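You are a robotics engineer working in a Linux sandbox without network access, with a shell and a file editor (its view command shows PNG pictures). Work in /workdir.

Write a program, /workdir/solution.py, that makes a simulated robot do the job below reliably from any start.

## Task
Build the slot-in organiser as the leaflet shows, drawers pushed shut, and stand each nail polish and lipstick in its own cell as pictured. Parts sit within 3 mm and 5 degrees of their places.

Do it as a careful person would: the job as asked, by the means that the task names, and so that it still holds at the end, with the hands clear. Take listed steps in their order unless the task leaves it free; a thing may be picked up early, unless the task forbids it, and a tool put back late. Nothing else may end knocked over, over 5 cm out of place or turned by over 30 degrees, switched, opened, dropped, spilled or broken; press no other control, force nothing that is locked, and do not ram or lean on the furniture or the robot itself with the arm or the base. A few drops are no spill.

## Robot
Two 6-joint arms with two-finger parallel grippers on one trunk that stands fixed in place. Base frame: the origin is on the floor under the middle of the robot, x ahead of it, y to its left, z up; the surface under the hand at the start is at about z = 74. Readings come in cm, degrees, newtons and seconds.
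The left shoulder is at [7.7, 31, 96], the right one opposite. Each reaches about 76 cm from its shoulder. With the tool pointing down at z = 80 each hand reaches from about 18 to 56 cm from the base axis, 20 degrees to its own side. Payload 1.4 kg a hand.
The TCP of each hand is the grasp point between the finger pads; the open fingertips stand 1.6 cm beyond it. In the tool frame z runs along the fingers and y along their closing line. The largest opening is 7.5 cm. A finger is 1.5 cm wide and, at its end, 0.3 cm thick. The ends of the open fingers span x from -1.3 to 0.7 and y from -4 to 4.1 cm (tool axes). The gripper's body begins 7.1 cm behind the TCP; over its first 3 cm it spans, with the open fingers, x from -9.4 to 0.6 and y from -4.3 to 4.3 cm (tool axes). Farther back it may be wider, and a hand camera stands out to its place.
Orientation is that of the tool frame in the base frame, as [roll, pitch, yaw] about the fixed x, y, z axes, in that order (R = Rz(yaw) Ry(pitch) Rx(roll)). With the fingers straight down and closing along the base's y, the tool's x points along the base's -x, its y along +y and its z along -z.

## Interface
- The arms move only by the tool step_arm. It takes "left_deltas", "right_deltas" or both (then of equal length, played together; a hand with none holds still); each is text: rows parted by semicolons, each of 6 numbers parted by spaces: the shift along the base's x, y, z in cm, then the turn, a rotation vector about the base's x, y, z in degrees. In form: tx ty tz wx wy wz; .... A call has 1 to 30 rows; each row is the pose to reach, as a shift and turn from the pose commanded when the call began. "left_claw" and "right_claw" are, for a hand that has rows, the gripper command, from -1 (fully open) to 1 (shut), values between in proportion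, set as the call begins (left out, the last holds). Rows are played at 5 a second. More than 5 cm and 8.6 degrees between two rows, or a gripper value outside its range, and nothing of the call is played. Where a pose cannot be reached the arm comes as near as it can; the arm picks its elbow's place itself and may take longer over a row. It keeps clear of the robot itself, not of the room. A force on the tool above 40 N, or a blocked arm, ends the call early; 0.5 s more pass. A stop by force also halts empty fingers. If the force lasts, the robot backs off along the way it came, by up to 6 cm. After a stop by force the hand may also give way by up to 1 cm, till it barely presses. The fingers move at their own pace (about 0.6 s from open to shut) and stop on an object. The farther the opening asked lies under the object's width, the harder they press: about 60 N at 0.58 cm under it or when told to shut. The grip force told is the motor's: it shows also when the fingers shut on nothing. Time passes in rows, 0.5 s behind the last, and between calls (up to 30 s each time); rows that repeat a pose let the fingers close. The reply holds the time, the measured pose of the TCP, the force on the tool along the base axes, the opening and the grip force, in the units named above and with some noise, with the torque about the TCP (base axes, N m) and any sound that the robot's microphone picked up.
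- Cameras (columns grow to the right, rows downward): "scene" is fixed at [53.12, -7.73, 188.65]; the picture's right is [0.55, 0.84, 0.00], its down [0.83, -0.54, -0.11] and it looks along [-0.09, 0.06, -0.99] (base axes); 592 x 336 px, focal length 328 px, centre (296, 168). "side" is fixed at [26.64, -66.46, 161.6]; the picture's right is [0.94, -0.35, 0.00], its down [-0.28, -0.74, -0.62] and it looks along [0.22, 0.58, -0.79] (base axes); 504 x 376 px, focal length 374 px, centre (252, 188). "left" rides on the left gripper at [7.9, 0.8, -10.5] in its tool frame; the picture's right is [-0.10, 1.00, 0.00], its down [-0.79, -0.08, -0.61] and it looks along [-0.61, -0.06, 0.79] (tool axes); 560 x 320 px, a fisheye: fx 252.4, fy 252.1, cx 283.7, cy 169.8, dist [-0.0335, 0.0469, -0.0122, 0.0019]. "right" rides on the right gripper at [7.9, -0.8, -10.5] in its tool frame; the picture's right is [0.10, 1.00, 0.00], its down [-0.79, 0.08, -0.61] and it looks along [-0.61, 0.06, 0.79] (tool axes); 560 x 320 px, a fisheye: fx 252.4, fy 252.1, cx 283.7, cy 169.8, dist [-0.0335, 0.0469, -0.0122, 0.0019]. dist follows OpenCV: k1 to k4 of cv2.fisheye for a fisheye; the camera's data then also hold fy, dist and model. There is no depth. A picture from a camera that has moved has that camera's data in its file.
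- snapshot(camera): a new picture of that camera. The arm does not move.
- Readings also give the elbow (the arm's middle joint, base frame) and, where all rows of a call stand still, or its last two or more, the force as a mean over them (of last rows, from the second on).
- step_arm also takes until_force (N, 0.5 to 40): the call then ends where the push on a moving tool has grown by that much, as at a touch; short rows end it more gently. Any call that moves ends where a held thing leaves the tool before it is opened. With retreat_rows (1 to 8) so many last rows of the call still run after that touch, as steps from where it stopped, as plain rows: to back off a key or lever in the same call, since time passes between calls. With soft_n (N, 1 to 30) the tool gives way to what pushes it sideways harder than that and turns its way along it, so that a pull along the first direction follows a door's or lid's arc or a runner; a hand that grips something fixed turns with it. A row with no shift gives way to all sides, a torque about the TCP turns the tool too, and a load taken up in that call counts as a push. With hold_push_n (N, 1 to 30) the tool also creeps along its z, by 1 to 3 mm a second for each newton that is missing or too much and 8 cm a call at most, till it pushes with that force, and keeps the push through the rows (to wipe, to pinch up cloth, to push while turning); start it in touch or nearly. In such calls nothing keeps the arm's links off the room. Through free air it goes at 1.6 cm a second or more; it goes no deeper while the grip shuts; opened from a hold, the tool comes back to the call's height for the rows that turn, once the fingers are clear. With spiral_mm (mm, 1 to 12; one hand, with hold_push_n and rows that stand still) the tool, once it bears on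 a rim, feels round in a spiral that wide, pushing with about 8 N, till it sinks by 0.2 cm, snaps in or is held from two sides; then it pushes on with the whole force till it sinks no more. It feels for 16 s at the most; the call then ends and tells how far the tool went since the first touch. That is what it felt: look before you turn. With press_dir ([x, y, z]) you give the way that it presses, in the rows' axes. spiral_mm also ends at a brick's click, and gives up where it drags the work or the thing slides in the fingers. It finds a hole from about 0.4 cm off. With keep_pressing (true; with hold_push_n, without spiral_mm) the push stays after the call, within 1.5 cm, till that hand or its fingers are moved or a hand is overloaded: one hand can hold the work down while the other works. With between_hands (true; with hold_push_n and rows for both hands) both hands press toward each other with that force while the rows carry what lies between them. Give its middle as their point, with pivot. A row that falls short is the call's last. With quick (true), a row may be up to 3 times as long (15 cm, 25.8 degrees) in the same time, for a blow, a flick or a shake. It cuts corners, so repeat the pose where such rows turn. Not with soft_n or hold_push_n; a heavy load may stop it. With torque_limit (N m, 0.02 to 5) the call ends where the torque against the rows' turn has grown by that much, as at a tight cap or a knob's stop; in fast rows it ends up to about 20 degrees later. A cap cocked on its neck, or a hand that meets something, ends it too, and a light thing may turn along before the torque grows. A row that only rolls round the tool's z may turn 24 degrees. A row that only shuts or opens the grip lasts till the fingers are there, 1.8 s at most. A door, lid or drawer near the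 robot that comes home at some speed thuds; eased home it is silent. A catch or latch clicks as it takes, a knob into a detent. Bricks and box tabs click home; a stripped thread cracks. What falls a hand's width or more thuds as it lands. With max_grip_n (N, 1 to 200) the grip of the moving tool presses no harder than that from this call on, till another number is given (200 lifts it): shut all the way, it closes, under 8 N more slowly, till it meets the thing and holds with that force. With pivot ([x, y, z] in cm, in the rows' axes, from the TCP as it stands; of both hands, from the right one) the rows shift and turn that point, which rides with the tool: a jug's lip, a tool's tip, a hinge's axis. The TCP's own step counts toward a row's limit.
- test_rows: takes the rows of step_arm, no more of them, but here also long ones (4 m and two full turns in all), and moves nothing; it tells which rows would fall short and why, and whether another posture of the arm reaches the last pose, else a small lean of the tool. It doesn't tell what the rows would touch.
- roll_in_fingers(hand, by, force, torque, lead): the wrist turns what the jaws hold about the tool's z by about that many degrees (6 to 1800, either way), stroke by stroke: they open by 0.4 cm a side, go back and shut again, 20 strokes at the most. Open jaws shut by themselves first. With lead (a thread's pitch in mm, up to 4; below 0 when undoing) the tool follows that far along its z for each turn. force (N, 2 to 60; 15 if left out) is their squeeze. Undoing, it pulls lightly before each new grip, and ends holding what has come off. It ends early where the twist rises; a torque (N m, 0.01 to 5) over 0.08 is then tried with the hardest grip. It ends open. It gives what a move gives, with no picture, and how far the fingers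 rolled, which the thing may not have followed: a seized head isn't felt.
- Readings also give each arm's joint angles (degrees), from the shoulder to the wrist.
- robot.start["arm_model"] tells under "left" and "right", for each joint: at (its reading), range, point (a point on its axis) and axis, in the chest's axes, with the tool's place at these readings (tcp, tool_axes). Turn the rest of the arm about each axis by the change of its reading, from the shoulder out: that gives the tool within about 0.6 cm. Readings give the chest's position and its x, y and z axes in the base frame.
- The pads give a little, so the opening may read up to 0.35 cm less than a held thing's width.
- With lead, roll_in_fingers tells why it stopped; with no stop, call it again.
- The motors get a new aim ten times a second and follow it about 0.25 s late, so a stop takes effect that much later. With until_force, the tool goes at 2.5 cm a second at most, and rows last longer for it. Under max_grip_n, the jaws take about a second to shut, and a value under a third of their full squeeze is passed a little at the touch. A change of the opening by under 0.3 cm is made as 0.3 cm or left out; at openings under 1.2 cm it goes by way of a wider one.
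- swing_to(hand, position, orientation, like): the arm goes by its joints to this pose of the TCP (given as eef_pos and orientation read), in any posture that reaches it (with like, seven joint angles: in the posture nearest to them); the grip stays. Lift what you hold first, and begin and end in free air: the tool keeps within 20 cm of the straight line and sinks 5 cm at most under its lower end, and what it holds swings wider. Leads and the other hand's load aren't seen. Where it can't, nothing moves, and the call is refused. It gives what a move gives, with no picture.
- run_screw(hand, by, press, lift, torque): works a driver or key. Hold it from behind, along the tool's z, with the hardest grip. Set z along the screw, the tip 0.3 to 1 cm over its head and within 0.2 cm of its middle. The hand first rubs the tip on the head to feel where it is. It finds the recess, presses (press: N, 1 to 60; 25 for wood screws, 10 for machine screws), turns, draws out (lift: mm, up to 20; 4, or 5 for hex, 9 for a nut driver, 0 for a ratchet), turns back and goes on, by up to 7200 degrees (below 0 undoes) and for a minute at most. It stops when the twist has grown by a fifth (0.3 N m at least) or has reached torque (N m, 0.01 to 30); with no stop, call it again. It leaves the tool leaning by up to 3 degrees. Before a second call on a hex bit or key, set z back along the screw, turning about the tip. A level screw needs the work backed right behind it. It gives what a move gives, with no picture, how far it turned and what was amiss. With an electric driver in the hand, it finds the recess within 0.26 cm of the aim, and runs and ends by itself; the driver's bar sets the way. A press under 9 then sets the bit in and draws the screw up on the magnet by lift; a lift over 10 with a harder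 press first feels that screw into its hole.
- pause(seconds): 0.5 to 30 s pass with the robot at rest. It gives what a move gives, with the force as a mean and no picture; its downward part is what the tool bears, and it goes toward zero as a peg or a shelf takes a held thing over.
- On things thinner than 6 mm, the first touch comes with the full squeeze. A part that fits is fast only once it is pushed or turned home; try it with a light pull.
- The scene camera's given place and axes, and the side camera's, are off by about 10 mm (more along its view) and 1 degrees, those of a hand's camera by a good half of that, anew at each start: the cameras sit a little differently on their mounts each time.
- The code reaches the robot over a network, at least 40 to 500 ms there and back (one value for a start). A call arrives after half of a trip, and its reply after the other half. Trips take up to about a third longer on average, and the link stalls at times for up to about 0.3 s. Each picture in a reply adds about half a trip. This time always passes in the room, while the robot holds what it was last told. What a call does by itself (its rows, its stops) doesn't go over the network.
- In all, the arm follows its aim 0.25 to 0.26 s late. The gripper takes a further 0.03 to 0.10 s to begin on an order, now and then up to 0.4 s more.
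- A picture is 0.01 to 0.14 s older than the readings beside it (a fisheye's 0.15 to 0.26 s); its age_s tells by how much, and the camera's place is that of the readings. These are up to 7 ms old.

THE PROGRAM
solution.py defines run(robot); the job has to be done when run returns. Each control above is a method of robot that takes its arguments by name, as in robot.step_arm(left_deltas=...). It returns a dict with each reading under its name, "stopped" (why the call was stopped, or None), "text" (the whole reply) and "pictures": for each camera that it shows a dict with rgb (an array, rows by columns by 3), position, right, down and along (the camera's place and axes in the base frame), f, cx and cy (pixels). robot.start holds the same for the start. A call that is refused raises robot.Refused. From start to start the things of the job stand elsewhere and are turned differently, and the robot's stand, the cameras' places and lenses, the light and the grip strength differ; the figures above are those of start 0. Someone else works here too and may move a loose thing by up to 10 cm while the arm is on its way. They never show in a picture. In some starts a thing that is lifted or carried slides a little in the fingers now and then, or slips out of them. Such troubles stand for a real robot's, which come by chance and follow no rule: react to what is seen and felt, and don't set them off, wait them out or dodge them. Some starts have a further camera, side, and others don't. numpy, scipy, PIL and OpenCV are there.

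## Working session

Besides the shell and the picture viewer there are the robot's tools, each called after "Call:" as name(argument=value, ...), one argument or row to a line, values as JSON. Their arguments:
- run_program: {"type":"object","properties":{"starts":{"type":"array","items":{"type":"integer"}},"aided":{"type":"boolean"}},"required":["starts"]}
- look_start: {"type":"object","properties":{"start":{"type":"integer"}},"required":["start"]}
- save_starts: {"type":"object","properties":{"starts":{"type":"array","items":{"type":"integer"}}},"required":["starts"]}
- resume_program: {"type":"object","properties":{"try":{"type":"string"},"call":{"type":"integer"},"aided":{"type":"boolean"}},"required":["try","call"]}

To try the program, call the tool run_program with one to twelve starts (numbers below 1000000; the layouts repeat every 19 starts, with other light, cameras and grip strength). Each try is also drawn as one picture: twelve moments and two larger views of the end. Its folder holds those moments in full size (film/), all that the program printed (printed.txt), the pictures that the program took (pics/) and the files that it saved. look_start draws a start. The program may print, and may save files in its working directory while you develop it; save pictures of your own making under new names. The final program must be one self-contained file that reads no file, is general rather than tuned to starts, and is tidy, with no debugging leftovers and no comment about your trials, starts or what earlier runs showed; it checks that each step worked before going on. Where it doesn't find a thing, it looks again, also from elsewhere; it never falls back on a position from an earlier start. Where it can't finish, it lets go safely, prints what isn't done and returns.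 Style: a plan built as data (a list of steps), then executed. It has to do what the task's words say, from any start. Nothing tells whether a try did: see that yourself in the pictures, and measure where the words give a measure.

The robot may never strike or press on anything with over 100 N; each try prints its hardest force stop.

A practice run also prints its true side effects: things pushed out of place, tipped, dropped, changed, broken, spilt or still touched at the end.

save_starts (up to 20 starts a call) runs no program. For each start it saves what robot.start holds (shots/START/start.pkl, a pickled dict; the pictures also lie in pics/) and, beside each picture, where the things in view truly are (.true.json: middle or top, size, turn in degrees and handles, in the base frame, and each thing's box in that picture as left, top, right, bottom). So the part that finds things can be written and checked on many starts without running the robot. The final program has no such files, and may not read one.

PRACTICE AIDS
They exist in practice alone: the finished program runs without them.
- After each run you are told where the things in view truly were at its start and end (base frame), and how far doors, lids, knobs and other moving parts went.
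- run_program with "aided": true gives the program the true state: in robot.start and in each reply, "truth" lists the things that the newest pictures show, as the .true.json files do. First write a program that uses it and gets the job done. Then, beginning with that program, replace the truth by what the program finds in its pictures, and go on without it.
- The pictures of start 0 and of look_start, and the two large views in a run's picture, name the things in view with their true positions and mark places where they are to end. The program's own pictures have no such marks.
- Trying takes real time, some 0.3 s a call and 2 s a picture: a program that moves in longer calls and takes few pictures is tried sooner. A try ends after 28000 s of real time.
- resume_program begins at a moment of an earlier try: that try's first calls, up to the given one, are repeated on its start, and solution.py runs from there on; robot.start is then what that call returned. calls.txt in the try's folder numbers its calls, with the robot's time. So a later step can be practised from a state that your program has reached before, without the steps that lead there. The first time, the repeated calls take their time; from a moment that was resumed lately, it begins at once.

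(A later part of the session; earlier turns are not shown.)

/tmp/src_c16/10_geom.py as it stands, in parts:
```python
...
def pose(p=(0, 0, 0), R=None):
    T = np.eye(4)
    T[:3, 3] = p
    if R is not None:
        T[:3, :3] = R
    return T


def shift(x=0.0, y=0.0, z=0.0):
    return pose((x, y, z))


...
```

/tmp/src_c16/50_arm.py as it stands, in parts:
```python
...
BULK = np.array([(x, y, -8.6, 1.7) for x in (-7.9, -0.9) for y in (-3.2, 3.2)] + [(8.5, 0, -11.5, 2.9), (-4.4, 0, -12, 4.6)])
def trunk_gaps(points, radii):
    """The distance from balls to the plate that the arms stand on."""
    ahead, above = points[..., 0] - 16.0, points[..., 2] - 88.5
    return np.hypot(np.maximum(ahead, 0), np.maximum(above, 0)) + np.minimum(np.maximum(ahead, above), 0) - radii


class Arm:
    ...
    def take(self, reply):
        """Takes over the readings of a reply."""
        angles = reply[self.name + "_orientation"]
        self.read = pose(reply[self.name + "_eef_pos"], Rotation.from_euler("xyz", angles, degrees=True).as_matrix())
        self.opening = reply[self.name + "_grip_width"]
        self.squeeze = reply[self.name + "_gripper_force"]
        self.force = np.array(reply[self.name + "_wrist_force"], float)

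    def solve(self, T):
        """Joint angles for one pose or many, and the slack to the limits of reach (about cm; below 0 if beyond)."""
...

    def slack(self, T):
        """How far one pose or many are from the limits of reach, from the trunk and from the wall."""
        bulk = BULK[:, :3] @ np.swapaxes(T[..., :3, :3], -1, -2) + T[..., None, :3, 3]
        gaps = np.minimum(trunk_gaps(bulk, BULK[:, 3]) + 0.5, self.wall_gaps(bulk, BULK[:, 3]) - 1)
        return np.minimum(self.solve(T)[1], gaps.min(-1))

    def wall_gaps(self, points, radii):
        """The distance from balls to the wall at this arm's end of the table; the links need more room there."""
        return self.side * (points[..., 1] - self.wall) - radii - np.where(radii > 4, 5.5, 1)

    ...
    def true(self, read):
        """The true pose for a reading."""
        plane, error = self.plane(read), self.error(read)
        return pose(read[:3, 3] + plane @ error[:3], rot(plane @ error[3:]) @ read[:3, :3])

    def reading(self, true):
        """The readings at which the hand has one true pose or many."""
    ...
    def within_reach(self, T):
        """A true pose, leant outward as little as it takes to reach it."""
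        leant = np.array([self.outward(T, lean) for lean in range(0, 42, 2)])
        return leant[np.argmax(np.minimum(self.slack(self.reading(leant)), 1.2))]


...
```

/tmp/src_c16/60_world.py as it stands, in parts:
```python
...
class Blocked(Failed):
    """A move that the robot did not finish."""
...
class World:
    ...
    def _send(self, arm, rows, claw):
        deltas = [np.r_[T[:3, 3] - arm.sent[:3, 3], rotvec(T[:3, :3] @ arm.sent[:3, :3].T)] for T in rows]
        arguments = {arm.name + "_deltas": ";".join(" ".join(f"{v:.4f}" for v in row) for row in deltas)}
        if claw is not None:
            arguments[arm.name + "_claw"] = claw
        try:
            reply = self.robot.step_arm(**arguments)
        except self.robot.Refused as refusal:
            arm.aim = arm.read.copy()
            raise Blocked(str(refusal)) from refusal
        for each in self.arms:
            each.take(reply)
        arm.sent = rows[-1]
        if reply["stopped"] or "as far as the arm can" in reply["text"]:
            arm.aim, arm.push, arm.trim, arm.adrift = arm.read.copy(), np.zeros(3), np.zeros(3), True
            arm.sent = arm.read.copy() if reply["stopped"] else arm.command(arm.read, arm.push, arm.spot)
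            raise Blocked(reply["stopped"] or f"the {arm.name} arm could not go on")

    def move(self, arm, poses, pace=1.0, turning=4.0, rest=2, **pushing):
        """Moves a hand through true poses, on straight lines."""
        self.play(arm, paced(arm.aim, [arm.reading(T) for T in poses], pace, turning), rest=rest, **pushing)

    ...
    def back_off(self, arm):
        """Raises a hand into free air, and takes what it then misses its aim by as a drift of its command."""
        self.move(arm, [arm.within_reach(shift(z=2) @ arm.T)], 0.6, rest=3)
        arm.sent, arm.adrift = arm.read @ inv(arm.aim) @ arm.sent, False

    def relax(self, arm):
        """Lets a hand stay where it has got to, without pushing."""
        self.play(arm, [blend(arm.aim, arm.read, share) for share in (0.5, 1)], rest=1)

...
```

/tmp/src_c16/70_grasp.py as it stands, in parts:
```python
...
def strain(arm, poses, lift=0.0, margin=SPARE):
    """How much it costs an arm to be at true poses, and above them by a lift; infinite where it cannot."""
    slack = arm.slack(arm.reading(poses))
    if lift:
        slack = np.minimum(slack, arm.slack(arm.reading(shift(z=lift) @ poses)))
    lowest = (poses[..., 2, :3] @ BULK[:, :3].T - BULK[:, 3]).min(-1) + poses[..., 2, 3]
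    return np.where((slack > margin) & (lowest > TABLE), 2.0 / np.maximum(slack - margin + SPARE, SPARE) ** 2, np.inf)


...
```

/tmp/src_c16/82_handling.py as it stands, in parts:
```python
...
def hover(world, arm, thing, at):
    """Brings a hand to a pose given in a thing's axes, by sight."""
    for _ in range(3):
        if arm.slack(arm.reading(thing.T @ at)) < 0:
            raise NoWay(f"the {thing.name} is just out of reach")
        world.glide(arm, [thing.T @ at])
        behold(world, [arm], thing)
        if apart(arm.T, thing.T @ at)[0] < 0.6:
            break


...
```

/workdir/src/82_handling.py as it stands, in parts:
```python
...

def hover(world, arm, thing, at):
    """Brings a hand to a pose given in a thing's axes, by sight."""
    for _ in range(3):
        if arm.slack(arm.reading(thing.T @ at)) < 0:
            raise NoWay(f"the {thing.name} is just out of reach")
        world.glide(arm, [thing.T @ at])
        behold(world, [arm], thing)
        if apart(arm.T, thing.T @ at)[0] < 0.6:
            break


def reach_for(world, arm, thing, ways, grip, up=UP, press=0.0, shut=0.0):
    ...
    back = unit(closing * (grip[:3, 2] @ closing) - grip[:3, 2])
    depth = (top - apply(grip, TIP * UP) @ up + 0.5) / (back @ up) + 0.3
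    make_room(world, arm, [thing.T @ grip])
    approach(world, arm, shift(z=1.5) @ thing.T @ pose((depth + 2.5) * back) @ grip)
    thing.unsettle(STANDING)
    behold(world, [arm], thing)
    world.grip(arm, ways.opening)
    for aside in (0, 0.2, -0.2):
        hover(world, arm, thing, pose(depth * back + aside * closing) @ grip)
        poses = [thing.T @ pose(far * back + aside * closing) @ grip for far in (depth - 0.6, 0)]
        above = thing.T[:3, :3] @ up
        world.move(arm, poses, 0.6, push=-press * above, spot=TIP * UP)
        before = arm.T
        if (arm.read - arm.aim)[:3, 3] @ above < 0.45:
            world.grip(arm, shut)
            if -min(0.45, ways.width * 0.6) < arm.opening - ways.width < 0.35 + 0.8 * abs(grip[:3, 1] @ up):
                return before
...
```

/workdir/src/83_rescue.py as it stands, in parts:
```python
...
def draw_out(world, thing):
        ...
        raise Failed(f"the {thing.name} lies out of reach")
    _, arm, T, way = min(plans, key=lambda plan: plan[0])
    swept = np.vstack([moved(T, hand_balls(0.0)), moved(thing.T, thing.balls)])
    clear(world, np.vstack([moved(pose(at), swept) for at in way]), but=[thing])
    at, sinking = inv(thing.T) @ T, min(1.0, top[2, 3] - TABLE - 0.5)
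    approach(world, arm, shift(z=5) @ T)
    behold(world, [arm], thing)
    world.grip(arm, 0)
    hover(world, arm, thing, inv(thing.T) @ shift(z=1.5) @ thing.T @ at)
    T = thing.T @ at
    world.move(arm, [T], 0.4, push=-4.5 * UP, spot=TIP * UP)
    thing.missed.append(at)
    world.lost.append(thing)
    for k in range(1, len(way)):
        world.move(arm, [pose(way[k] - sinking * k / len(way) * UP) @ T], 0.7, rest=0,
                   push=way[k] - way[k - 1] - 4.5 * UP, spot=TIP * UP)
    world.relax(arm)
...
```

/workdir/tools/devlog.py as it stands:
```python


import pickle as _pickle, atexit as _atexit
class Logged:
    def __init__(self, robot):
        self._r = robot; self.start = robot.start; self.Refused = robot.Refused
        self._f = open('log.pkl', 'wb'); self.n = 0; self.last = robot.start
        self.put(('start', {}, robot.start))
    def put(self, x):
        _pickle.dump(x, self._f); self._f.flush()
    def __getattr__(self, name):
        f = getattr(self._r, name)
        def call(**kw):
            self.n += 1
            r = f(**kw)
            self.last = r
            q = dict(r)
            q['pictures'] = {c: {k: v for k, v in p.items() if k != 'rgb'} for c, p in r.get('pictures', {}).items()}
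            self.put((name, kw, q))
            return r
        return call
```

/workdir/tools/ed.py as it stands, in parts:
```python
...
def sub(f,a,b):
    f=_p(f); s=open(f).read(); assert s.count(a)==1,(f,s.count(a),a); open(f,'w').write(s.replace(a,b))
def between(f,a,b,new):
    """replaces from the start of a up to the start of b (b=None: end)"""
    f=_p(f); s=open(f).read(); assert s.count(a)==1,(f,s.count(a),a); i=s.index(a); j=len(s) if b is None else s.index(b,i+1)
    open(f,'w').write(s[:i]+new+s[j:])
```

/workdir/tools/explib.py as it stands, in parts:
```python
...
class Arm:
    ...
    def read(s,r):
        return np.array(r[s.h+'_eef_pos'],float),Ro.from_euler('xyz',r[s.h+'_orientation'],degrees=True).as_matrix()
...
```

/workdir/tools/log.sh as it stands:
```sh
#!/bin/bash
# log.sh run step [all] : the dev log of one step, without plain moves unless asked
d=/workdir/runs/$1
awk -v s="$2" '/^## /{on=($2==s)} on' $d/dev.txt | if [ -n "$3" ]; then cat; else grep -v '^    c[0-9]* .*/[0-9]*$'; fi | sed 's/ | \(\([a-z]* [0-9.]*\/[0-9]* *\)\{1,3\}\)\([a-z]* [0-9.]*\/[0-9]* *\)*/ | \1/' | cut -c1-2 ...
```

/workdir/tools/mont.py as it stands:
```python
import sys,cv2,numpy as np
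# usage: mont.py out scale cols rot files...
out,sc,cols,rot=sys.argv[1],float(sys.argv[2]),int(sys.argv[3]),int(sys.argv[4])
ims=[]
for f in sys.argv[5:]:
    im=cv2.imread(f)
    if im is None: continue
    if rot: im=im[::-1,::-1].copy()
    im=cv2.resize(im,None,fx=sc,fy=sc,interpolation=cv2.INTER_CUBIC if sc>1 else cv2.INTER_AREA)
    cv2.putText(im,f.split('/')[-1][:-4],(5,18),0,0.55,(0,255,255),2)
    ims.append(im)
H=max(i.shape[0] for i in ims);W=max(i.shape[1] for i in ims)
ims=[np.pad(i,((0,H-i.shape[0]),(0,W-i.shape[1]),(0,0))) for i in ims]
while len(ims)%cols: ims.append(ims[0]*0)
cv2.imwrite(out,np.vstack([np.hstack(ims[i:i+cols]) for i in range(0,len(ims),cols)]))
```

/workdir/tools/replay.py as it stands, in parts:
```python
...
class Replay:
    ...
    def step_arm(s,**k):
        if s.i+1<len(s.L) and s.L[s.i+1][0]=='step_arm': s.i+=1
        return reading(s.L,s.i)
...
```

Call:
run_program(
  starts=[0],
  aided=true,
)

```text
start 0: the program ran to its end; ended at 19 s after 16 calls; force stops 0; side effects: none; picture: runs/040_start0/film.png
truly, at the start (base frame, cm): organiser base middle [51.7, -5.2, 75.0], turned 14.0 degrees; back panel middle [63.7, 26.5, 77.5], turned -90.0 degrees; side panel middle [59.3, 32.8, 77.5], turned -90.0 degrees; side panel middle [59.3, 20.2, 77.5], turned -90.0 degrees; small drawer middle [47.7, -30.5, 76.7], turned -90.0 degrees; small drawer middle [47.7, -42.5, 76.7], turned -90.0 degrees; top deck middle [60.5, -36.5, 76.2], turned -90.0 degrees; long divider middle [54.9, 26.5, 76.0], turned -90.0 degrees; short divider middle [50.7, 32.5, 76.0], turned -90.0 degrees; short divider middle [50.7, 20.5, 76.0], turned -90.0 degrees; short divider middle [46.5, 26.5, 76.0], turned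 -90.0 degrees; teal nail polish middle [33.6, -36.9, 78.0], turned 130.0 degrees; yellow nail polish middle [41.2, -21.6, 78.0], turned -24.0 degrees; blue nail polish middle [33.9, -42.9, 78.0], turned -93.0 degrees; green nail polish middle [39.7, -37.6, 78.5], turned -81.0 degrees; red lipstick middle [55.0, 12.0, 77.7], turned 39.0 degrees
truly, at the end (base frame, cm): organiser base middle [51.7, -5.2, 75.0], turned 14.0 degrees; back panel middle [63.7, 26.5, 77.5], turned -90.0 degrees; side panel middle [59.3, 32.8, 77.5], turned -90.0 degrees; side panel middle [59.3, 20.2, 77.5], turned -90.0 degrees; small drawer middle [47.7, -30.5, 76.7], turned -90.0 degrees; small drawer middle [47.7, -42.5, 76.7], turned -90.0 degrees; top deck middle [60.5, -36.5, 76.2], turned -90.0 degrees; long divider middle [54.9, 26.5, 76.0], turned -90.0 degrees; short divider middle [50.7, 32.5, 76.0], turned -90.0 degrees; short divider middle [50.7, 20.5, 76.0], turned -90.0 degrees; short divider middle [46.5, 26.5, 76.0], turned -90.0 degrees; teal nail polish middle [33.6, -36.9, 78.0], turned 130.0 degrees; yellow nail polish middle [41.2, -21.6, 78.0], turned -24.0 degrees; blue nail polish middle [33.9, -42.9, 78.0], turned -93.0 degrees; green nail polish middle [39.7, -37.6, 78.5], turned -81.0 degrees; red lipstick middle [55.0, 12.0, 77.7], turned 39.0 degrees
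start 0.0 [29.89, -14.82, 99.26] [179.7, -0.1, 179.9] [28.0, 10.7, 0.0, 90.0, 79.3, 89.7, 28.1] None []
zero 1.2 [29.9, -14.82, 99.26] [179.7, -0.1, 179.9] [28.0, 10.7, 0.0, 90.0, 79.2, 89.6, 28.1] None ["right joints allow a turn about the tool's z of: [90.0, -150.0]"]
moved 2.9 [37.8, -14.79, 91.35] [179.8, -0.1, 179.8] [22.7, 27.9, 0.0, 84.9, 67.2, 89.8, 22.8] None ["right joints allow a turn about the tool's z of: [90.0, -150.0]"]
swing [ 37.89 -14.82  91.26] 3.7 [37.81, -14.8, 91.36] [179.8, 0.0, 179.8] [22.7, 27.9, 0.0, 84.9, 67.2, 89.8, 22.8] None []
 zero 4.8 [37.81, -14.8, 91.35] [179.8, -0.1, 179.8] [22.7, 27.9, 0.0, 84.9, 67.2, 89.8, 22.8] None ["right joints allow a turn about the tool's z of: [90.0, -150.0]"]
swing [ 37.89 -14.82  92.26] 5.6 [37.82, -14.78, 92.13] [179.8, -0.2, 179.8] [22.7, 27.8, 0.0, 83.2, 69.0, 89.8, 22.8] None []
 zero 6.8 [37.84, -14.77, 92.11] [179.8, -0.2, 179.8] [22.7, 27.8, 0.0, 83.2, 69.0, 89.8, 22.8] None ["right joints allow a turn about the tool's z of: [90.0, -150.0]"]
swing [ 38.89 -13.82  92.26] 7.6 [38.91, -14.0, 92.33] [179.7, 0.1, 179.9] [23.1, 30.5, 0.0, 78.6, 70.7, 89.7, 23.2] None []
 zero 8.8 [38.95, -13.98, 92.34] [179.6, 0.2, 179.9] [23.1, 30.5, 0.0, 78.6, 70.6, 89.7, 23.2] None ["right joints allow a turn about the tool's z of: [90.0, -150.0]"]
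swing [ 37.89 -14.82  91.26] 9.6 [37.8, -14.72, 91.01] [-180.0, -0.6, 179.9] [22.8, 28.6, 0.0, 84.7, 67.2, 89.7, 22.8] None []
 zero 10.8 [37.77, -14.73, 91.0] [-180.0, -0.6, 179.9] [22.8, 28.6, 0.0, 84.7, 67.3, 89.8, 22.8] None ["right joints allow a turn about the tool's z of: [90.0, -150.0]"]
back 12.6 [29.99, -14.86, 99.26] [179.6, -0.1, 180.0] [27.9, 10.8, 0.0, 90.0, 79.2, 89.6, 27.9] None ["right joints allow a turn about the tool's z of: [90.0, -150.0]"]
moved 14.4 [37.67, -14.81, 91.42] [179.8, -0.1, 179.8] [22.7, 27.6, 0.0, 85.1, 67.3, 89.8, 22.9] None ["right joints allow a turn about the tool's z of: [90.0, -150.0]"]
swing 15.1 [37.67, -14.81, 91.42] [179.8, -0.1, 179.8] [22.7, 27.6, 0.0, 85.1, 67.3, 89.8, 22.9] None []
swing 15.9 [37.67, -14.81, 91.42] [179.8, -0.1, 179.8] [22.7, 27.6, 0.0, 85.1, 67.3, 89.8, 22.9] None []
swing 16.6 [37.68, -14.81, 91.42] [179.8, -0.1, 179.8] [22.7, 27.6, 0.0, 85.1, 67.3, 89.8, 22.9] None []
back 18.5 [30.08, -14.9, 99.15] [179.7, -0.1, -179.9] [27.8, 11.0, 0.0, 89.9, 79.0, 89.6, 27.7] None ["right joints allow a turn about the tool's z of: [90.0, -150.0]"]
```

```bash
cd /workdir && cat > /tmp/e1.py <<'E'
exec(open('/workdir/tools/ed.py').read())
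sub('src/50_arm.py','''        self.force = np.array(reply[self.name + "_wrist_force"], float)
''','''        self.force = np.array(reply[self.name + "_wrist_force"], float)
        self.angles = reply[self.name + "_joint angles"]
''')
sub('src/50_arm.py','''    def slack(self, T):
        """How far one pose or many are from the limits of reach, from the trunk and from the wall."""
        bulk = BULK[:, :3] @ np.swapaxes(T[..., :3, :3], -1, -2) + T[..., None, :3, 3]
        gaps = np.minimum(trunk_gaps(bulk, BULK[:, 3]) + 0.5, self.wall_gaps(bulk, BULK[:, 3]) - 1)
        return np.minimum(self.solve(T)[1], gaps.min(-1))
''','''    def slack(self, true):
        """How far one true pose or many are from the limits of reach, from the trunk and from the wall. The limits hold
        for the readings as well."""
        T = self.reading(true)
        bulk = BULK[:, :3] @ np.swapaxes(T[..., :3, :3], -1, -2) + T[..., None, :3, 3]
        gaps = np.minimum(trunk_gaps(bulk, BULK[:, 3]) + 0.5, self.wall_gaps(bulk, BULK[:, 3]) - 1)
        return np.min([self.solve(true)[1], self.solve(T)[1], gaps.min(-1)], 0)
''')
sub('src/50_arm.py','self.slack(self.reading(leant))','self.slack(leant)')
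sub('src/70_grasp.py','''    slack = arm.slack(arm.reading(poses))
    if lift:
        slack = np.minimum(slack, arm.slack(arm.reading(shift(z=lift) @ poses)))
''','''    slack = np.minimum(arm.slack(poses), arm.slack(shift(z=lift) @ poses)) if lift else arm.slack(poses)
''')
sub('src/82_handling.py','''        if arm.slack(arm.reading(thing.T @ at)) < 0:
''','''        if arm.slack(thing.T @ at) < 0:
''')
sub('src/60_world.py','''        try:
            reply = self.robot.step_arm(**arguments)
        except self.robot.Refused as refusal:
            arm.aim = arm.read.copy()
            raise Blocked(str(refusal)) from refusal
        for each in self.arms:
            each.take(reply)
        arm.sent = rows[-1]
''','''        self._order(arm, rows[-1], self.robot.step_arm, arguments)

    def _order(self, arm, last, control, arguments):
        try:
            reply = control(**arguments)
        except self.robot.Refused as refusal:
            arm.aim = arm.read.copy()
            raise Blocked(str(refusal)) from refusal
        for each in self.arms:
            each.take(reply)
        arm.sent = last
''')
between('src/60_world.py','''        """Raises a hand into free air, and takes''','''    def relax(''','''        """Raises a hand into free air and there names its pose outright, as the shifts may have drifted from it."""
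        self.move(arm, [arm.within_reach(shift(z=2) @ arm.T)], 0.6)
        angles = Rotation.from_matrix(arm.sent[:3, :3]).as_euler("xyz", degrees=True)
        arm.adrift = False
        self._order(arm, arm.sent, self.robot.swing_to, {"hand": arm.name, "position": arm.sent[:3, 3].tolist(),
                                                         "orientation": angles.tolist(), "like": arm.angles})

''')
E
cat tools/ed.py; python3 /tmp/e1.py; sed -n '/def back_off/,/def relax/p' src/60_world.py; grep -n "slack" src/*.py tools/mock.py tools/lying.py tools/cases.py; sed -n 1,200p tools/mock.py
```

```text
def _p(f): return '/workdir/'+(f if '/' in f else 'src/%s.py'%f)
def sub(f,a,b):
    f=_p(f); s=open(f).read(); assert s.count(a)==1,(f,s.count(a),a); open(f,'w').write(s.replace(a,b))
def between(f,a,b,new):
    """replaces from the start of a up to the start of b (b=None: end)"""
    f=_p(f); s=open(f).read(); assert s.count(a)==1,(f,s.count(a),a); i=s.index(a); j=len(s) if b is None else s.index(b,i+1)
    open(f,'w').write(s[:i]+new+s[j:])
    def back_off(self, arm):
        """Raises a hand into free air and there names its pose outright, as the shifts may have drifted from it."""
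        self.move(arm, [arm.within_reach(shift(z=2) @ arm.T)], 0.6)
        angles = Rotation.from_matrix(arm.sent[:3, :3]).as_euler("xyz", degrees=True)
        arm.adrift = False
        self._order(arm, arm.sent, self.robot.swing_to, {"hand": arm.name, "position": arm.sent[:3, 3].tolist(),
                                                         "orientation": angles.tolist(), "like": arm.angles})

    def relax(self, arm):
src/50_arm.py:67:        """Joint angles for one pose or many, and the slack to the limits of reach (about cm; below 0 if beyond)."""
src/50_arm.py:86:    def slack(self, true):
src/50_arm.py:197:        return leant[np.argmax(np.minimum(self.slack(leant), 1.2))]
src/70_grasp.py:96:    slack = np.minimum(arm.slack(poses), arm.slack(shift(z=lift) @ poses)) if lift else arm.slack(poses)
src/70_grasp.py:98:    return np.where((slack > margin) & (lowest > TABLE), 2.0 / np.maximum(slack - margin + SPARE, SPARE) ** 2, np.inf)
src/82_handling.py:39:        if arm.slack(thing.T @ at) < 0:
tools/mock.py:10:    sl=arm.slack(np.array(readings)).min()
"""mock.py state_file... : plays the plan with ideal kinematics and no pictures"""
import sys,os,time,traceback,glob
sys.path.insert(0,'/workdir/tools')
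os.makedirs('/tmp/mock%d'%os.getpid(),exist_ok=True)
files=[os.path.abspath(f) for f in sys.argv[1:] if not f.startswith('-')]; V='-v' in sys.argv
os.chdir('/tmp/mock%d'%os.getpid())
for _f in sorted(glob.glob('/workdir/src/*.py'))+['/workdir/tools/devlog.py','/workdir/tools/devkit.py']: exec(compile(open(_f).read(),_f,'exec'))
class Rb: n=0; t=0; pics=0
def play(self,arm,readings,push=(0,0,0),spot=(0,0,0),rest=0,claw=None,nudges=()):
    sl=arm.slack(np.array(readings)).min()
    if sl<-0.05: note('UNREACHABLE %.1f'%sl)
    for T in [arm.aim]+list(readings): pass
    gap=between_arms(self,arm,[arm.true(T) for T in readings[::2]]).min()
    if gap<4: note('ARMS %.1f'%gap)
    g=min(self.gaps(arm.balls(arm.true(T),arm.opening),[x for x in self.known() if x.name==getattr(self,'target',None)]).min() for T in readings)
    if g<0.05 and not any(fr.name=='drag' for fr in traceback.extract_stack()):
        B=np.vstack([arm.balls(arm.true(T),arm.opening) for T in readings]); who=min([(gaps_to_boxes(B,x.T,x.shape.boxes).min(),x.name,B[np.argmin(gaps_to_boxes(B,x.T,x.shape.boxes)),3]) for x in self.known()+self.fixtures if x.name!=self.target and not x.held]+[(trunk_gaps(B,B[:,3]).min()+.5,'trunk',0)])
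        note('HAND %.1f %s r%.1f'%(g,*who[1:]))
    arm.aim=arm.read=readings[-1]; arm.joints=arm.solve(arm.read)[0]
    self.robot.n+=1; self.robot.t+=0.2*(len(readings)+rest)+0.8
def grip(self,arm,opening):
    arm.opening=opening or (self.tw if self.target else 0)
    if not opening and NOW[0]=='push_shut': arm.opening=0.0
class Seen:
    def adopt(s): return s
    def sure(s,*a,**k): return True
def look(self,arms,things,**k):
    self.robot.pics+=len(arms); NOW[2]=max(NOW[2],len(arms)); return Seen()
World.play,World.grip,World.look=play,grip,look
_reach=reach_for
def reach_for(world,arm,thing,ways,grip,*a,**k):
    world.target=thing.name; world.tw=ways.width; note('%s:%s'%(arm.name[0],short(thing.name))+'(%.0f)'%(180-tilt_of(thing.T@grip))*V,1); return _reach(world,arm,thing,ways,grip,*a,**k)
NOW=['',[],0]
def note(s,plain=0):
    if not plain: s='<%s@%s>'%(s,next(fr.name for fr in traceback.extract_stack()[::-1] if fr.name not in('note','play','move','glide','relax')))
    if s not in NOW[1] or plain: NOW[1].append(s)
for fn in files:
    w=undump(Rb(),open(fn).read().split('\n')[1]); out=[]; t0=time.process_time(); w.target=None; w.rack_home=w['rack'].T
    for k,s in list(enumerate(PLAN))[1:]:
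        NOW[:]=s.action.__name__,[],0; t=time.process_time()
        try: s.action(w,*map(w.things.get,s.things))
        except Failed as e: out.append('FAILED %d %s %s %s'%(k,s.things,NOW[1],e)); open('/workdir/v/mock_fail.txt','w').write('0\n'+dump(w)); break
        if s.action is choose_site: NOW[1].append('site(%.0f,%.0f|%.0f) pull %.1f'%(*w.site[:2,3],yaw_of(w.site),apart(w.rack_near,w.rack_home)[0]))
        if s.action is fit_in and NOW[2]<2: NOW[1].append('alone')
        if V or any(x[0] in '<sa' for x in NOW[1]) or len(NOW[1])>1: out.append('%d:'%k+' '.join(NOW[1])+(' %.0fs'%(time.process_time()-t) if V else ''))
    print(fn.split('/')[-2],'calls',w.robot.n,'pics',w.robot.pics,'t %.0f cpu %.0f'%(w.robot.t,time.process_time()-t0),' | '.join(out),flush=True)
```

```bash
cd /workdir && cat > /tmp/e2.py <<'E'
exec(open('/workdir/tools/ed.py').read())
sub('82_handling','''def hover(world, arm, thing, at):
    """Brings a hand to a pose given in a thing's axes, by sight."""
    for _ in range(3):
        if arm.slack(thing.T @ at) < 0:
''','''def hover(world, arm, thing, at, then):
    """Brings a hand to a pose given in a thing's axes, by sight, as long as it can go on from there to another."""
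    for _ in range(3):
        if arm.slack(thing.T @ np.array([at, then])).min() < 0:
''')
sub('82_handling','hover(world, arm, thing, pose(depth * back + aside * closing) @ grip)','hover(world, arm, thing, pose(depth * back + aside * closing) @ grip, grip)')
sub('83_rescue','hover(world, arm, thing, inv(thing.T) @ shift(z=1.5) @ thing.T @ at)','hover(world, arm, thing, inv(thing.T) @ shift(z=1.5) @ thing.T @ at, at)')
sub('tools/mock.py','sl=arm.slack(np.array(readings)).min()','sl=min(arm.slack(arm.true(T)) for T in readings)')
E
python3 /tmp/e2.py; ls st | tr '\n' ' '; (timeout 560 python3 tools/mock.py $(ls -d st/*/ | head -10 | sed 's/$/s.txt/') > /tmp/m1.txt 2>&1 &  timeout 560 python3 tools/mock.py $(ls -d st/*/ | tail -n +11 | sed 's/$/s.txt/') > /tmp/m2.txt 2>&1; wait); cut -c1-330 /tmp/m1.txt /tmp/m2.txt
```

```text
0 1 10 11 12 13 14 15 16 17 18 2 3 4 5 6 7 8 9 0 calls 299 pics 199 t 979 cpu 32 1:site(40,0|-90) pull 7.5 | 3:l:redlip l:rac
1 calls 302 pics 197 t 1010 cpu 31 1:site(40,-8|-105) pull 0.0 | 2:l:purlip r:bas r:yelpol
10 calls 309 pics 203 t 1023 cpu 34 1:site(42,4|-90) pull 12.0 | 7:r:firdra r:secdra r:dec
11 calls 342 pics 215 t 1118 cpu 38 1:site(40,-16|-135) pull 15.0 | 2:r:firdra r:bas r:pinlip r:purlip | 3:r:oralip l:rac | 8:r:firdra r:firdra
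12 calls 320 pics 207 t 1055 cpu 36 1:site(44,2|-90) pull 13.5 | 2:r:secdra r:bas | 3:l:pinlip l:rac | 16:l:purlip l:rac
13 calls 351 pics 219 t 1157 cpu 38 1:site(48,-12|-135) pull 15.0 | 2:r:yelpol r:blupol r:bas r:pinlip r:purlip | 3:l:oralip l:rac | 7:r:secdra r:dec
14 calls 320 pics 207 t 1044 cpu 39 1:site(39,-4|-90) pull 9.0 | 3:l:redlip l:pinlip l:rac | 8:r:firdra r:firdra
15 calls 343 pics 215 t 1137 cpu 39 1:site(40,-16|-135) pull 15.0 | 2:r:secdra r:bas r:pinlip | 3:l:purlip r:oralip l:rac | 8:r:firdra r:firdra
16 calls 329 pics 211 t 1071 cpu 38 1:site(40,-4|-90) pull 7.5 | 2:r:yelpol l:purlip r:bas | 3:l:redlip r:oralip l:rac
17 calls 311 pics 203 t 1026 cpu 34 1:site(40,2|-90) pull 7.5 | 2:l:yelpol r:bas | 3:l:oralip l:rac
18 calls 318 pics 206 t 1058 cpu 39 1:site(42,-2|-90) pull 15.0 | 2:r:bas r:bas | 3:l:redlip l:oralip l:rac
2 calls 311 pics 203 t 1018 cpu 31 1:site(44,2|-90) pull 12.0 | 3:l:redlip l:oralip l:rac
3 calls 282 pics 189 t 951 cpu 32 1:site(40,-6|-105) pull 0.0
4 calls 312 pics 203 t 1036 cpu 35 1:site(42,0|-90) pull 13.5 | 2:r:secdra r:bas | 3:l:oralip l:rac
5 calls 315 pics 206 t 1044 cpu 43 1:site(40,0|-90) pull 7.5 | 2:r:bas r:bas | 3:l:purlip l:rac | 8:r:firdra r:firdra
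6 calls 335 pics 214 t 1090 cpu 44 1:site(42,0|-90) pull 13.5 | 2:r:secdra r:bas l:pinlip r:bas r:oralip | 3:l:redlip l:rac
7 calls 314 pics 203 t 1043 cpu 31 1:site(48,-12|-135) pull 15.0 | 2:r:yelpol r:bas | 3:r:oralip l:rac
8 calls 292 pics 193 t 962 cpu 32 1:site(39,-6|-105) pull 0.0 | 2:r:bas r:oralip
9 calls 319 pics 207 t 1037 cpu 36 1:site(40,4|-90) pull 7.5 | 2:l:secdra r:bas | 3:l:pinlip l:purlip l:rac
```

```bash
cd /workdir && bash tools/log.sh 036_start63 8 | cut -c1-170 | head -90
```

```text
## 8 fit_in first drawer 0
  SEIZE right ways 0 cost 3.0 [0.0 -3.2 3.1] tool tilt 5
  L339 0.3s r[-0.32 0.14 -0.26 -0.4 0.5 1.0] | firdra 0.90/156 tra 0.67/84 teapol 0.80/41 
     truth firdra err[-0.38 0.10 -0.05] yaw -99.9/-99 tilt 0.1/0
  L342 0.2s r[-0.05 -0.04 0.01 -0.1 0.1 0.0] | firdra 0.93/177 tra 0.63/89 teapol 0.79/47 
     truth firdra err[-0.40 0.12 -0.06] yaw -100.0/-99 tilt 0.1/0
    c346 t846 r n30 at[49.6 -44.8 92.9] off[0.00 0.00 0.00 0.0 0.0 0.0] F[-0 -0 0] w0.00/42 stopped in row 5 (right hand): the held thing left the tool; the commanded pos
FAILED stopped in row 5 (right hand): the held thing left the tool; the commanded pose is now the measured one
== f8_0 call 346 cpu 103
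## 8 fit_in first drawer 1
  L349 0.3s r[0.13 0.11 0.17 -0.1 -0.1 -0.1] | blupol 0.86/36 teapol 0.80/36 grepol 0.93/41 
     truth blupol err[-0.30 0.10 -0.04] yaw 0.0/-84 tilt 0.0/0 teapol err[-0.32 0.00 -0.05] yaw 0.0/-103 tilt 0.1/0
  L352 0.2s r[-0.16 -0.27 0.56 3.1 -1.3 1.2] | tra 1.00/48 blupol 0.94/16 teapol 0.97/30 
     truth blupol err[-0.35 0.11 -0.04] yaw 0.0/-84 tilt 0.0/0
  facing first drawer -10 0.00
  facing first drawer -99 0.00
  facing first drawer 170 0.00
  facing first drawer 81 0.00
  L354 0.2s r[-0.43 0.40 0.18 -2.3 -0.5 1.1] | tra 0.76/65 teapol 0.87/43 blupol 0.85/53 
     truth teapol err[-0.31 0.01 -0.05] yaw 0.0/-103 tilt 0.0/0
  facing first drawer -9 0.00
  facing first drawer -9 0.00
  facing first drawer -99 0.00
  facing first drawer -99 0.00
  facing first drawer 171 0.00
  facing first drawer 171 0.00
  facing first drawer 81 0.00
  facing first drawer 81 0.00
  L356 0.3s r[0.46 -0.46 0.15 3.4 0.9 3.4] | tra 0.82/46 teapol 0.89/47 blupol 0.96/24 
     truth teapol err[-0.31 0.05 -0.05] yaw 0.0/-103 tilt 0.1/0
  facing first drawer -98 0.00
  facing first drawer -98 0.00
  facing first drawer -98 0.00
  facing first drawer 172 0.00
  facing first drawer 172 0.00
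  facing first drawer 172 0.00
  facing first drawer 82 0.00
  facing first drawer 82 0.00
  facing first drawer 82 0.00
  facing first drawer -8 0.00
  facing first drawer -8 0.00
  facing first drawer -8 0.00
  L358 0.3s r[-0.41 0.10 0.17 0.9 -1.3 0.7] | tra 0.83/49 teapol 0.87/29 blupol 0.98/33 
     truth teapol err[-0.32 0.05 -0.05] yaw 0.0/-103 tilt 0.0/0
  facing first drawer -8 0.00
  facing first drawer -8 0.00
  facing first drawer -8 0.00
  facing first drawer -8 0.00
  facing first drawer -98 0.00
  facing first drawer -98 0.00
  facing first drawer -98 0.00
  facing first drawer -98 0.00
  facing first drawer 172 0.00
  facing first drawer 172 0.00
  facing first drawer 172 0.00
  facing first drawer 172 0.00
  facing first drawer 82 0.00
  facing first drawer 82 0.00
  facing first drawer 82 0.00
  facing first drawer 82 0.00
  L360 0.3s r[-0.41 0.31 -0.31 -2.1 1.5 1.4] | tra 0.74/65 teapol 0.80/47 blupol 0.75/71 
     truth teapol err[-0.32 -0.00 -0.06] yaw 0.0/-103 tilt 0.0/0
  facing first drawer -9 0.00
  facing first drawer -9 0.00
  facing first drawer -9 0.00
  facing first drawer -9 0.00
  facing first drawer -9 0.00
  facing first drawer -99 0.00
  facing first drawer -99 0.00
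  facing first drawer -99 0.00
  facing first drawer -99 0.00
  facing first drawer -99 0.00
  facing first drawer 171 0.00
  facing first drawer 171 0.00
  facing first drawer 171 0.00
  facing first drawer 171 0.00
  facing first drawer 171 0.00
  facing first drawer 81 0.00
  facing first drawer 81 0.00
  facing first drawer 81 0.00
  facing first drawer 81 0.00
  facing first drawer 81 0.00
  EXAMINED False firdra c[49.7 -44.2 76.8] yaw -9 tilt 177 err[0.7 0.8 0.1] true yaw -98.0 tilt 0 z 74.3-79.3/[74.5, 78.9]
  find first drawer 1.53 [50.0 -45.0 79.4] yaw -99 tilt 172
  L364 0.3s r[0.26 -0.10 -0.08 1.6 0.4 1.2] | tra 1.00/43 teapol 0.98/17 blupol 0.96/21 
     truth teapol err[-0.33 0.03 -0.06] yaw 0.0/-103 tilt 0.0/0
  facing first drawer 81 -0.20
  facing first drawer 171 -0.20
  facing first drawer -99 0.74
  facing first drawer -9 -0.20
```

```bash
cd /workdir && bash tools/log.sh 036_start63 8 all | grep -v facing | sed -n '/L364/,$p' | cut -c1-175 | head -75; python3 tools/mont.py v/a.png 0.62 3 0 runs/036_start63/L0385.jpg runs/036_start63/L0420.jpg runs/036_start63/L0423.jpg
```

```text
  L364 0.3s r[0.26 -0.10 -0.08 1.6 0.4 1.2] | tra 1.00/43 teapol 0.98/17 blupol 0.96/21 
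     truth teapol err[-0.33 0.03 -0.06] yaw 0.0/-103 tilt 0.0/0
    c365 t900 r n13 at[40.4 -46.2 91.9] off[0.04 0.04 0.16 -0.5 0.1 0.1] F[-0 0 0] w7.50/0
  L366 0.3s r[-0.33 0.48 0.27 -1.4 -0.5 0.7] | tra 0.75/61 blupol 0.88/53 teapol 0.92/40 
     truth blupol err[-0.39 0.09 -0.04] yaw 0.0/-84 tilt 0.0/0
    c367 t907 r n19 at[47.8 -33.1 88.9] off[0.07 -0.05 0.18 -0.2 0.3 0.4] F[0 -0 0] w7.50/0
  L368 0.2s r[0.24 -0.13 0.10 1.4 0.4 1.4] | tra 0.81/47 blupol 0.91/28 teapol 0.89/46 
     truth blupol err[-0.34 0.13 -0.04] yaw 0.0/-84 tilt 0.0/0
    c369 t914 r n14 at[43.3 -39.9 92.2] off[0.16 0.06 0.28 -0.5 0.2 0.3] F[1 -0 0] w7.50/0
  L370 0.3s r[-0.30 0.23 0.13 0.0 -0.6 0.4] | tra 0.86/49 teapol 0.85/40 blupol 0.97/33 
     truth teapol err[-0.33 0.04 -0.05] yaw 0.0/-103 tilt 0.1/0
    c371 t921 r n15 at[45.7 -48.9 87.9] off[0.12 0.06 0.30 -0.3 -0.2 0.3] F[1 -0 1] w7.50/0
  L372 0.3s r[-0.25 0.18 -0.20 -1.4 0.9 1.0] | tra 0.76/66 teapol 0.82/46 blupol 0.74/72 
     truth teapol err[-0.31 -0.00 -0.05] yaw 0.0/-103 tilt 0.1/0
  EXAMINED True firdra c[48.7 -44.9 76.7] yaw -99 tilt 0 err[-0.3 0.1 0.0] true yaw -98.0 tilt 0 z 74.5-78.9/[74.5, 78.9]
  SEIZE right ways 0 cost 5.2 [0.0 -3.2 3.1] tool tilt 6
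    c373 t928 r n14 at[46.7 -44.9 85.9] off[0.13 -0.06 0.24 -0.1 -0.4 -0.0] F[-0 0 1] w7.50/0
  L374 0.3s r[0.35 -0.02 -0.17 1.6 0.8 0.7] | firdra 0.99/157 tra 0.83/82 blupol 0.79/57 
     truth firdra err[-0.32 0.10 -0.02] yaw -98.8/-98 tilt 0.0/0
    c375 t931 r n4 at[46.6 -44.9 85.6] off[0.03 -0.04 -0.03 -0.2 -0.2 0.3] F[0 0 0] w2.76/0
    c376 t934 r n10 at[46.7 -44.4 81.6] off[0.12 0.11 0.12 -0.1 -0.4 0.4] F[2 0 0] w2.76/0
  L377 0.2s r[-0.01 -0.04 -0.08 -0.0 0.4 0.0] | firdra 0.98/192 tra 0.82/75 blupol 0.78/78 
     truth firdra err[-0.33 0.11 -0.05] yaw -98.8/-98 tilt 0.1/0
    c378 t937 r n8 at[46.5 -44.5 79.5] off[-0.00 -0.01 0.21 -0.1 -0.3 0.4] F[1 0 1] w2.76/0
    c379 t938 r n4 at[46.7 -44.5 79.8] off[0.17 -0.04 0.47 -0.2 -0.3 0.3] F[-0 1 5] w0.28/55
    c380 t941 r n9 at[46.7 -44.5 81.5] off[-0.07 -0.02 -0.10 0.0 0.1 0.5] F[0 0 -1] w0.21/55
    c381 t949 r n30 at[25.7 5.9 88.1] off[-0.14 0.06 0.15 0.0 -0.0 0.2] F[1 -0 -0] w0.21/55
    c382 t950 r n1 at[25.7 5.9 88.1] off[-0.14 0.05 0.15 0.0 -0.0 0.2] F[1 0 -1] w0.21/55
    c383 t955 l n23 at[36.2 24.7 99.8] off[0.07 -0.03 -0.14 0.2 -0.3 0.0] F[0 0 0] w7.43/0
  L385 0.4s r[0.38 0.14 -0.41 1.1 0.5 0.5] l[0.03 0.18 0.05 -0.2 0.9 1.5] | firdra 0.96/231 bas 0.98/67 bacpan 1.00/6 grip[0.20 -0.04 -0.19 -0.2 0.5 -0.0]
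     truth firdra err[-0.25 -0.11 0.03] yaw -90.8/-91 tilt 0.9/1 bas err[-0.28 -0.16 0.05] yaw -90.3/-91 tilt 0.1/0
    c386 t961 r n17 at[25.9 6.6 81.5] off[-0.03 0.06 0.19 -0.1 -0.5 0.3] F[0 1 -0] w0.21/55
  L388 0.4s r[0.03 -0.01 -0.02 0.1 0.1 0.0] l[-0.02 0.04 0.02 0.1 -0.0 0.1] | firdra 0.93/223 bas 0.93/71 bacpan 1.00/6 grip[-0.00 0.00 -0.00 -0.0 0.0 0.1]
     truth firdra err[-0.27 -0.10 0.05] yaw -89.9/-90 tilt 0.6/1 bas err[-0.30 -0.15 0.05] yaw -90.3/-91 tilt 0.1/0
    c389 t966 r n11 at[27.2 6.6 80.0] off[-0.48 -0.30 -0.05 -0.3 1.1 -0.1] F[-0 -1 -1] w0.21/55
   stroke spot [-0.00 -9.10 0.37] want [-0.35 -8.55 0.60] rot [7.9 -0.2 -0.2] want [9.0 0.0 0.0]
    c390 t968 r n6 at[27.2 6.6 79.4] off[-0.53 -0.24 -0.11 -0.6 1.2 -0.0] F[0 -0 1] w0.21/55
   stroke spot [-0.06 -9.11 -0.25] want [-0.35 -8.50 0.05] rot [7.8 -0.5 -0.1] want [9.0 0.0 0.0]
    c391 t970 r n7 at[27.8 5.9 80.5] off[-0.62 -0.28 -0.25 -0.6 1.1 -0.0] F[-2 -1 -1] w0.21/55
   stroke spot [0.00 -9.36 -0.45] want [-0.33 -8.66 -0.05] rot [-1.1 -0.4 4.9] want [0.0 0.0 5.0]
    c392 t972 r n6 at[27.9 5.8 80.5] off[-1.12 -0.31 -0.17 -0.7 2.0 -0.1] F[-2 -1 -0] w0.21/55
   stroke spot [0.06 -9.29 -0.50] want [-0.33 -8.01 -0.05] rot [-2.0 -0.5 4.8] want [0.0 0.0 5.0]
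    c393 t973 r n3 at[27.7 5.8 80.5] off[-0.25 -0.03 -0.05 -0.3 0.3 0.1] F[0 0 -1] w0.21/55
    c394 t976 r n8 at[26.1 5.8 80.4] off[-0.07 -0.05 -0.10 -0.1 0.0 0.2] F[0 2 -1] w0.21/55
FAILED the first drawer did not slip in
== f8_1 call 394 cpu 129
## 8 fit_in first drawer 2
  L395 0.1s l[-0.01 0.00 0.01 -0.0 0.0 0.0] | dec 0.94/134
     truth purlip err[-12.32 18.77 0.72] yaw -0.5/161 tilt 0.2/54 dec err[-0.30 -0.15 0.06] yaw -90.2/-90 tilt 0.1/0
  L396 0.2s r[0.02 -0.07 0.02 0.1 0.2 0.0] | firdra 0.93/202 dec 0.84/239 rac 0.91/20 grip[-0.22 -0.08 -0.62 -0.9 3.3 0.1]
     truth firdra err[-0.32 -0.13 0.06] yaw -85.2/-85 tilt 4.1/4 dec err[-0.33 -0.15 0.06] yaw -90.2/-90 tilt 0.0/0
    c397 t982 l n22 at[20.9 42.4 103.0] off[-0.05 -0.19 -0.03 -0.3 0.1 -0.6] F[0 0 0] w7.43/0
    c398 t984 r n4 at[25.8 6.7 82.5] off[0.00 0.07 0.21 0.0 -0.3 0.3] F[-1 -2 -1] w0.21/55
    c399 t990 l n23 at[30.9 26.9 93.2] off[0.01 -0.05 -0.03 0.2 0.0 -0.5] F[-1 1 0] w7.43/0
  L401 0.5s r[-0.01 0.02 -0.02 0.3 -0.3 0.0] l[0.07 -0.01 -0.18 -0.3 -0.4 0.1] | firdra 0.94/226 bas 0.85/94 bacpan 0.80/12 grip[0.01 0.02 0.01 0.1 -0.1 0.1]
     truth firdra err[-0.20 -0.20 0.09] yaw -89.8/-90 tilt 0.7/1 bas err[-0.29 -0.19 0.07] yaw -90.2/-91 tilt 0.1/0
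    c402 t993 r n4 at[25.8 6.6 82.1] off[-0.01 0.02 0.22 -0.0 -0.4 0.3] F[-0 0 -0] w0.21/55
  L404 0.3s r[-0.02 0.06 -0.03 0.0 0.0 -0.1] l[0.00 0.02 0.01 -0.0 0.0 0.1] | firdra 0.93/226 bas 0.79/98 bacpan 0.84/12 grip[0.00 -0.00 0.01 -0.1 0.0 -0.0]
     truth firdra err[-0.18 -0.24 0.07] yaw -89.7/-90 tilt 0.3/1 bas err[-0.27 -0.21 0.06] yaw -90.3/-91 tilt 0.1/0
    c405 t997 r n11 at[27.5 6.9 80.7] off[-0.01 0.02 0.12 -0.2 -0.2 0.3] F[1 1 -1] w0.21/54
   stroke spot [-0.40 -8.54 0.75] want [-0.35 -8.55 0.60] rot [9.2 -0.2 0.3] want [9.0 0.0 0.0]
    c406 t999 r n6 at[27.6 6.9 80.2] off[-0.01 0.00 0.17 0.1 -0.3 0.2] F[-0 1 0] w0.21/54
   stroke spot [-0.38 -8.48 0.26] want [-0.35 -8.50 0.05] rot [9.3 0.1 0.2] want [9.0 0.0 0.0]
    c407 t1001 r n7 at[28.4 6.1 81.0] off[0.01 -0.04 -0.18 -0.2 -0.3 0.1] F[-1 -1 -1] w0.21/55
   stroke spot [-0.29 -8.61 -0.19] want [-0.33 -8.66 -0.05] rot [0.3 -0.2 5.1] want [0.0 0.0 5.0]
    c408 t1003 r n6 at[29.1 6.1 81.1] off[0.12 -0.09 -0.11 -0.4 -0.2 0.1] F[-1 -1 -1] w0.21/55
   stroke spot [-0.23 -7.87 -0.14] want [-0.33 -8.01 -0.05] rot [0.2 -0.4 5.1] want [0.0 0.0 5.0]
    c409 t1006 r n7 at[29.2 5.6 81.2] off[0.16 -0.06 -0.07 -0.2 -0.2 0.3] F[-0 2 -0] w0.21/55
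   stroke spot [0.18 -7.46 -0.09] want [0.15 -7.65 -0.05] rot [0.2 -0.2 5.3] want [0.0 0.0 5.0]
    c410 t1010 r n15 at[29.6 6.3 81.2] off[-0.15 -0.11 -0.02 -0.5 0.1 0.4] F[-2 -2 1] w0.21/55
   stroke spot [0.20 -7.46 -0.09] want [0.10 -7.30 -0.05] rot [-0.2 -0.4 0.4] want [0.0 0.0 0.0]
    c411 t1012 r n11 at[30.0 6.5 81.4] off[-1.13 -0.03 0.10 -0.4 2.1 0.1] F[-2 1 1] w0.21/56
   stroke spot [0.05 -7.32 -0.19] want [0.00 -6.00 0.00] rot [-2.1 -0.2 0.1] want [0.0 0.0 0.0]
    c412 t1014 r n3 at[29.8 6.5 81.5] off[-0.22 -0.01 0.06 -0.1 0.4 0.1] F[1 1 0] w0.21/55
    c413 t1017 r n12 at[26.3 6.4 81.3] off[0.14 -0.07 -0.16 -0.1 -0.1 0.1] F[1 0 -0] w0.21/55
```

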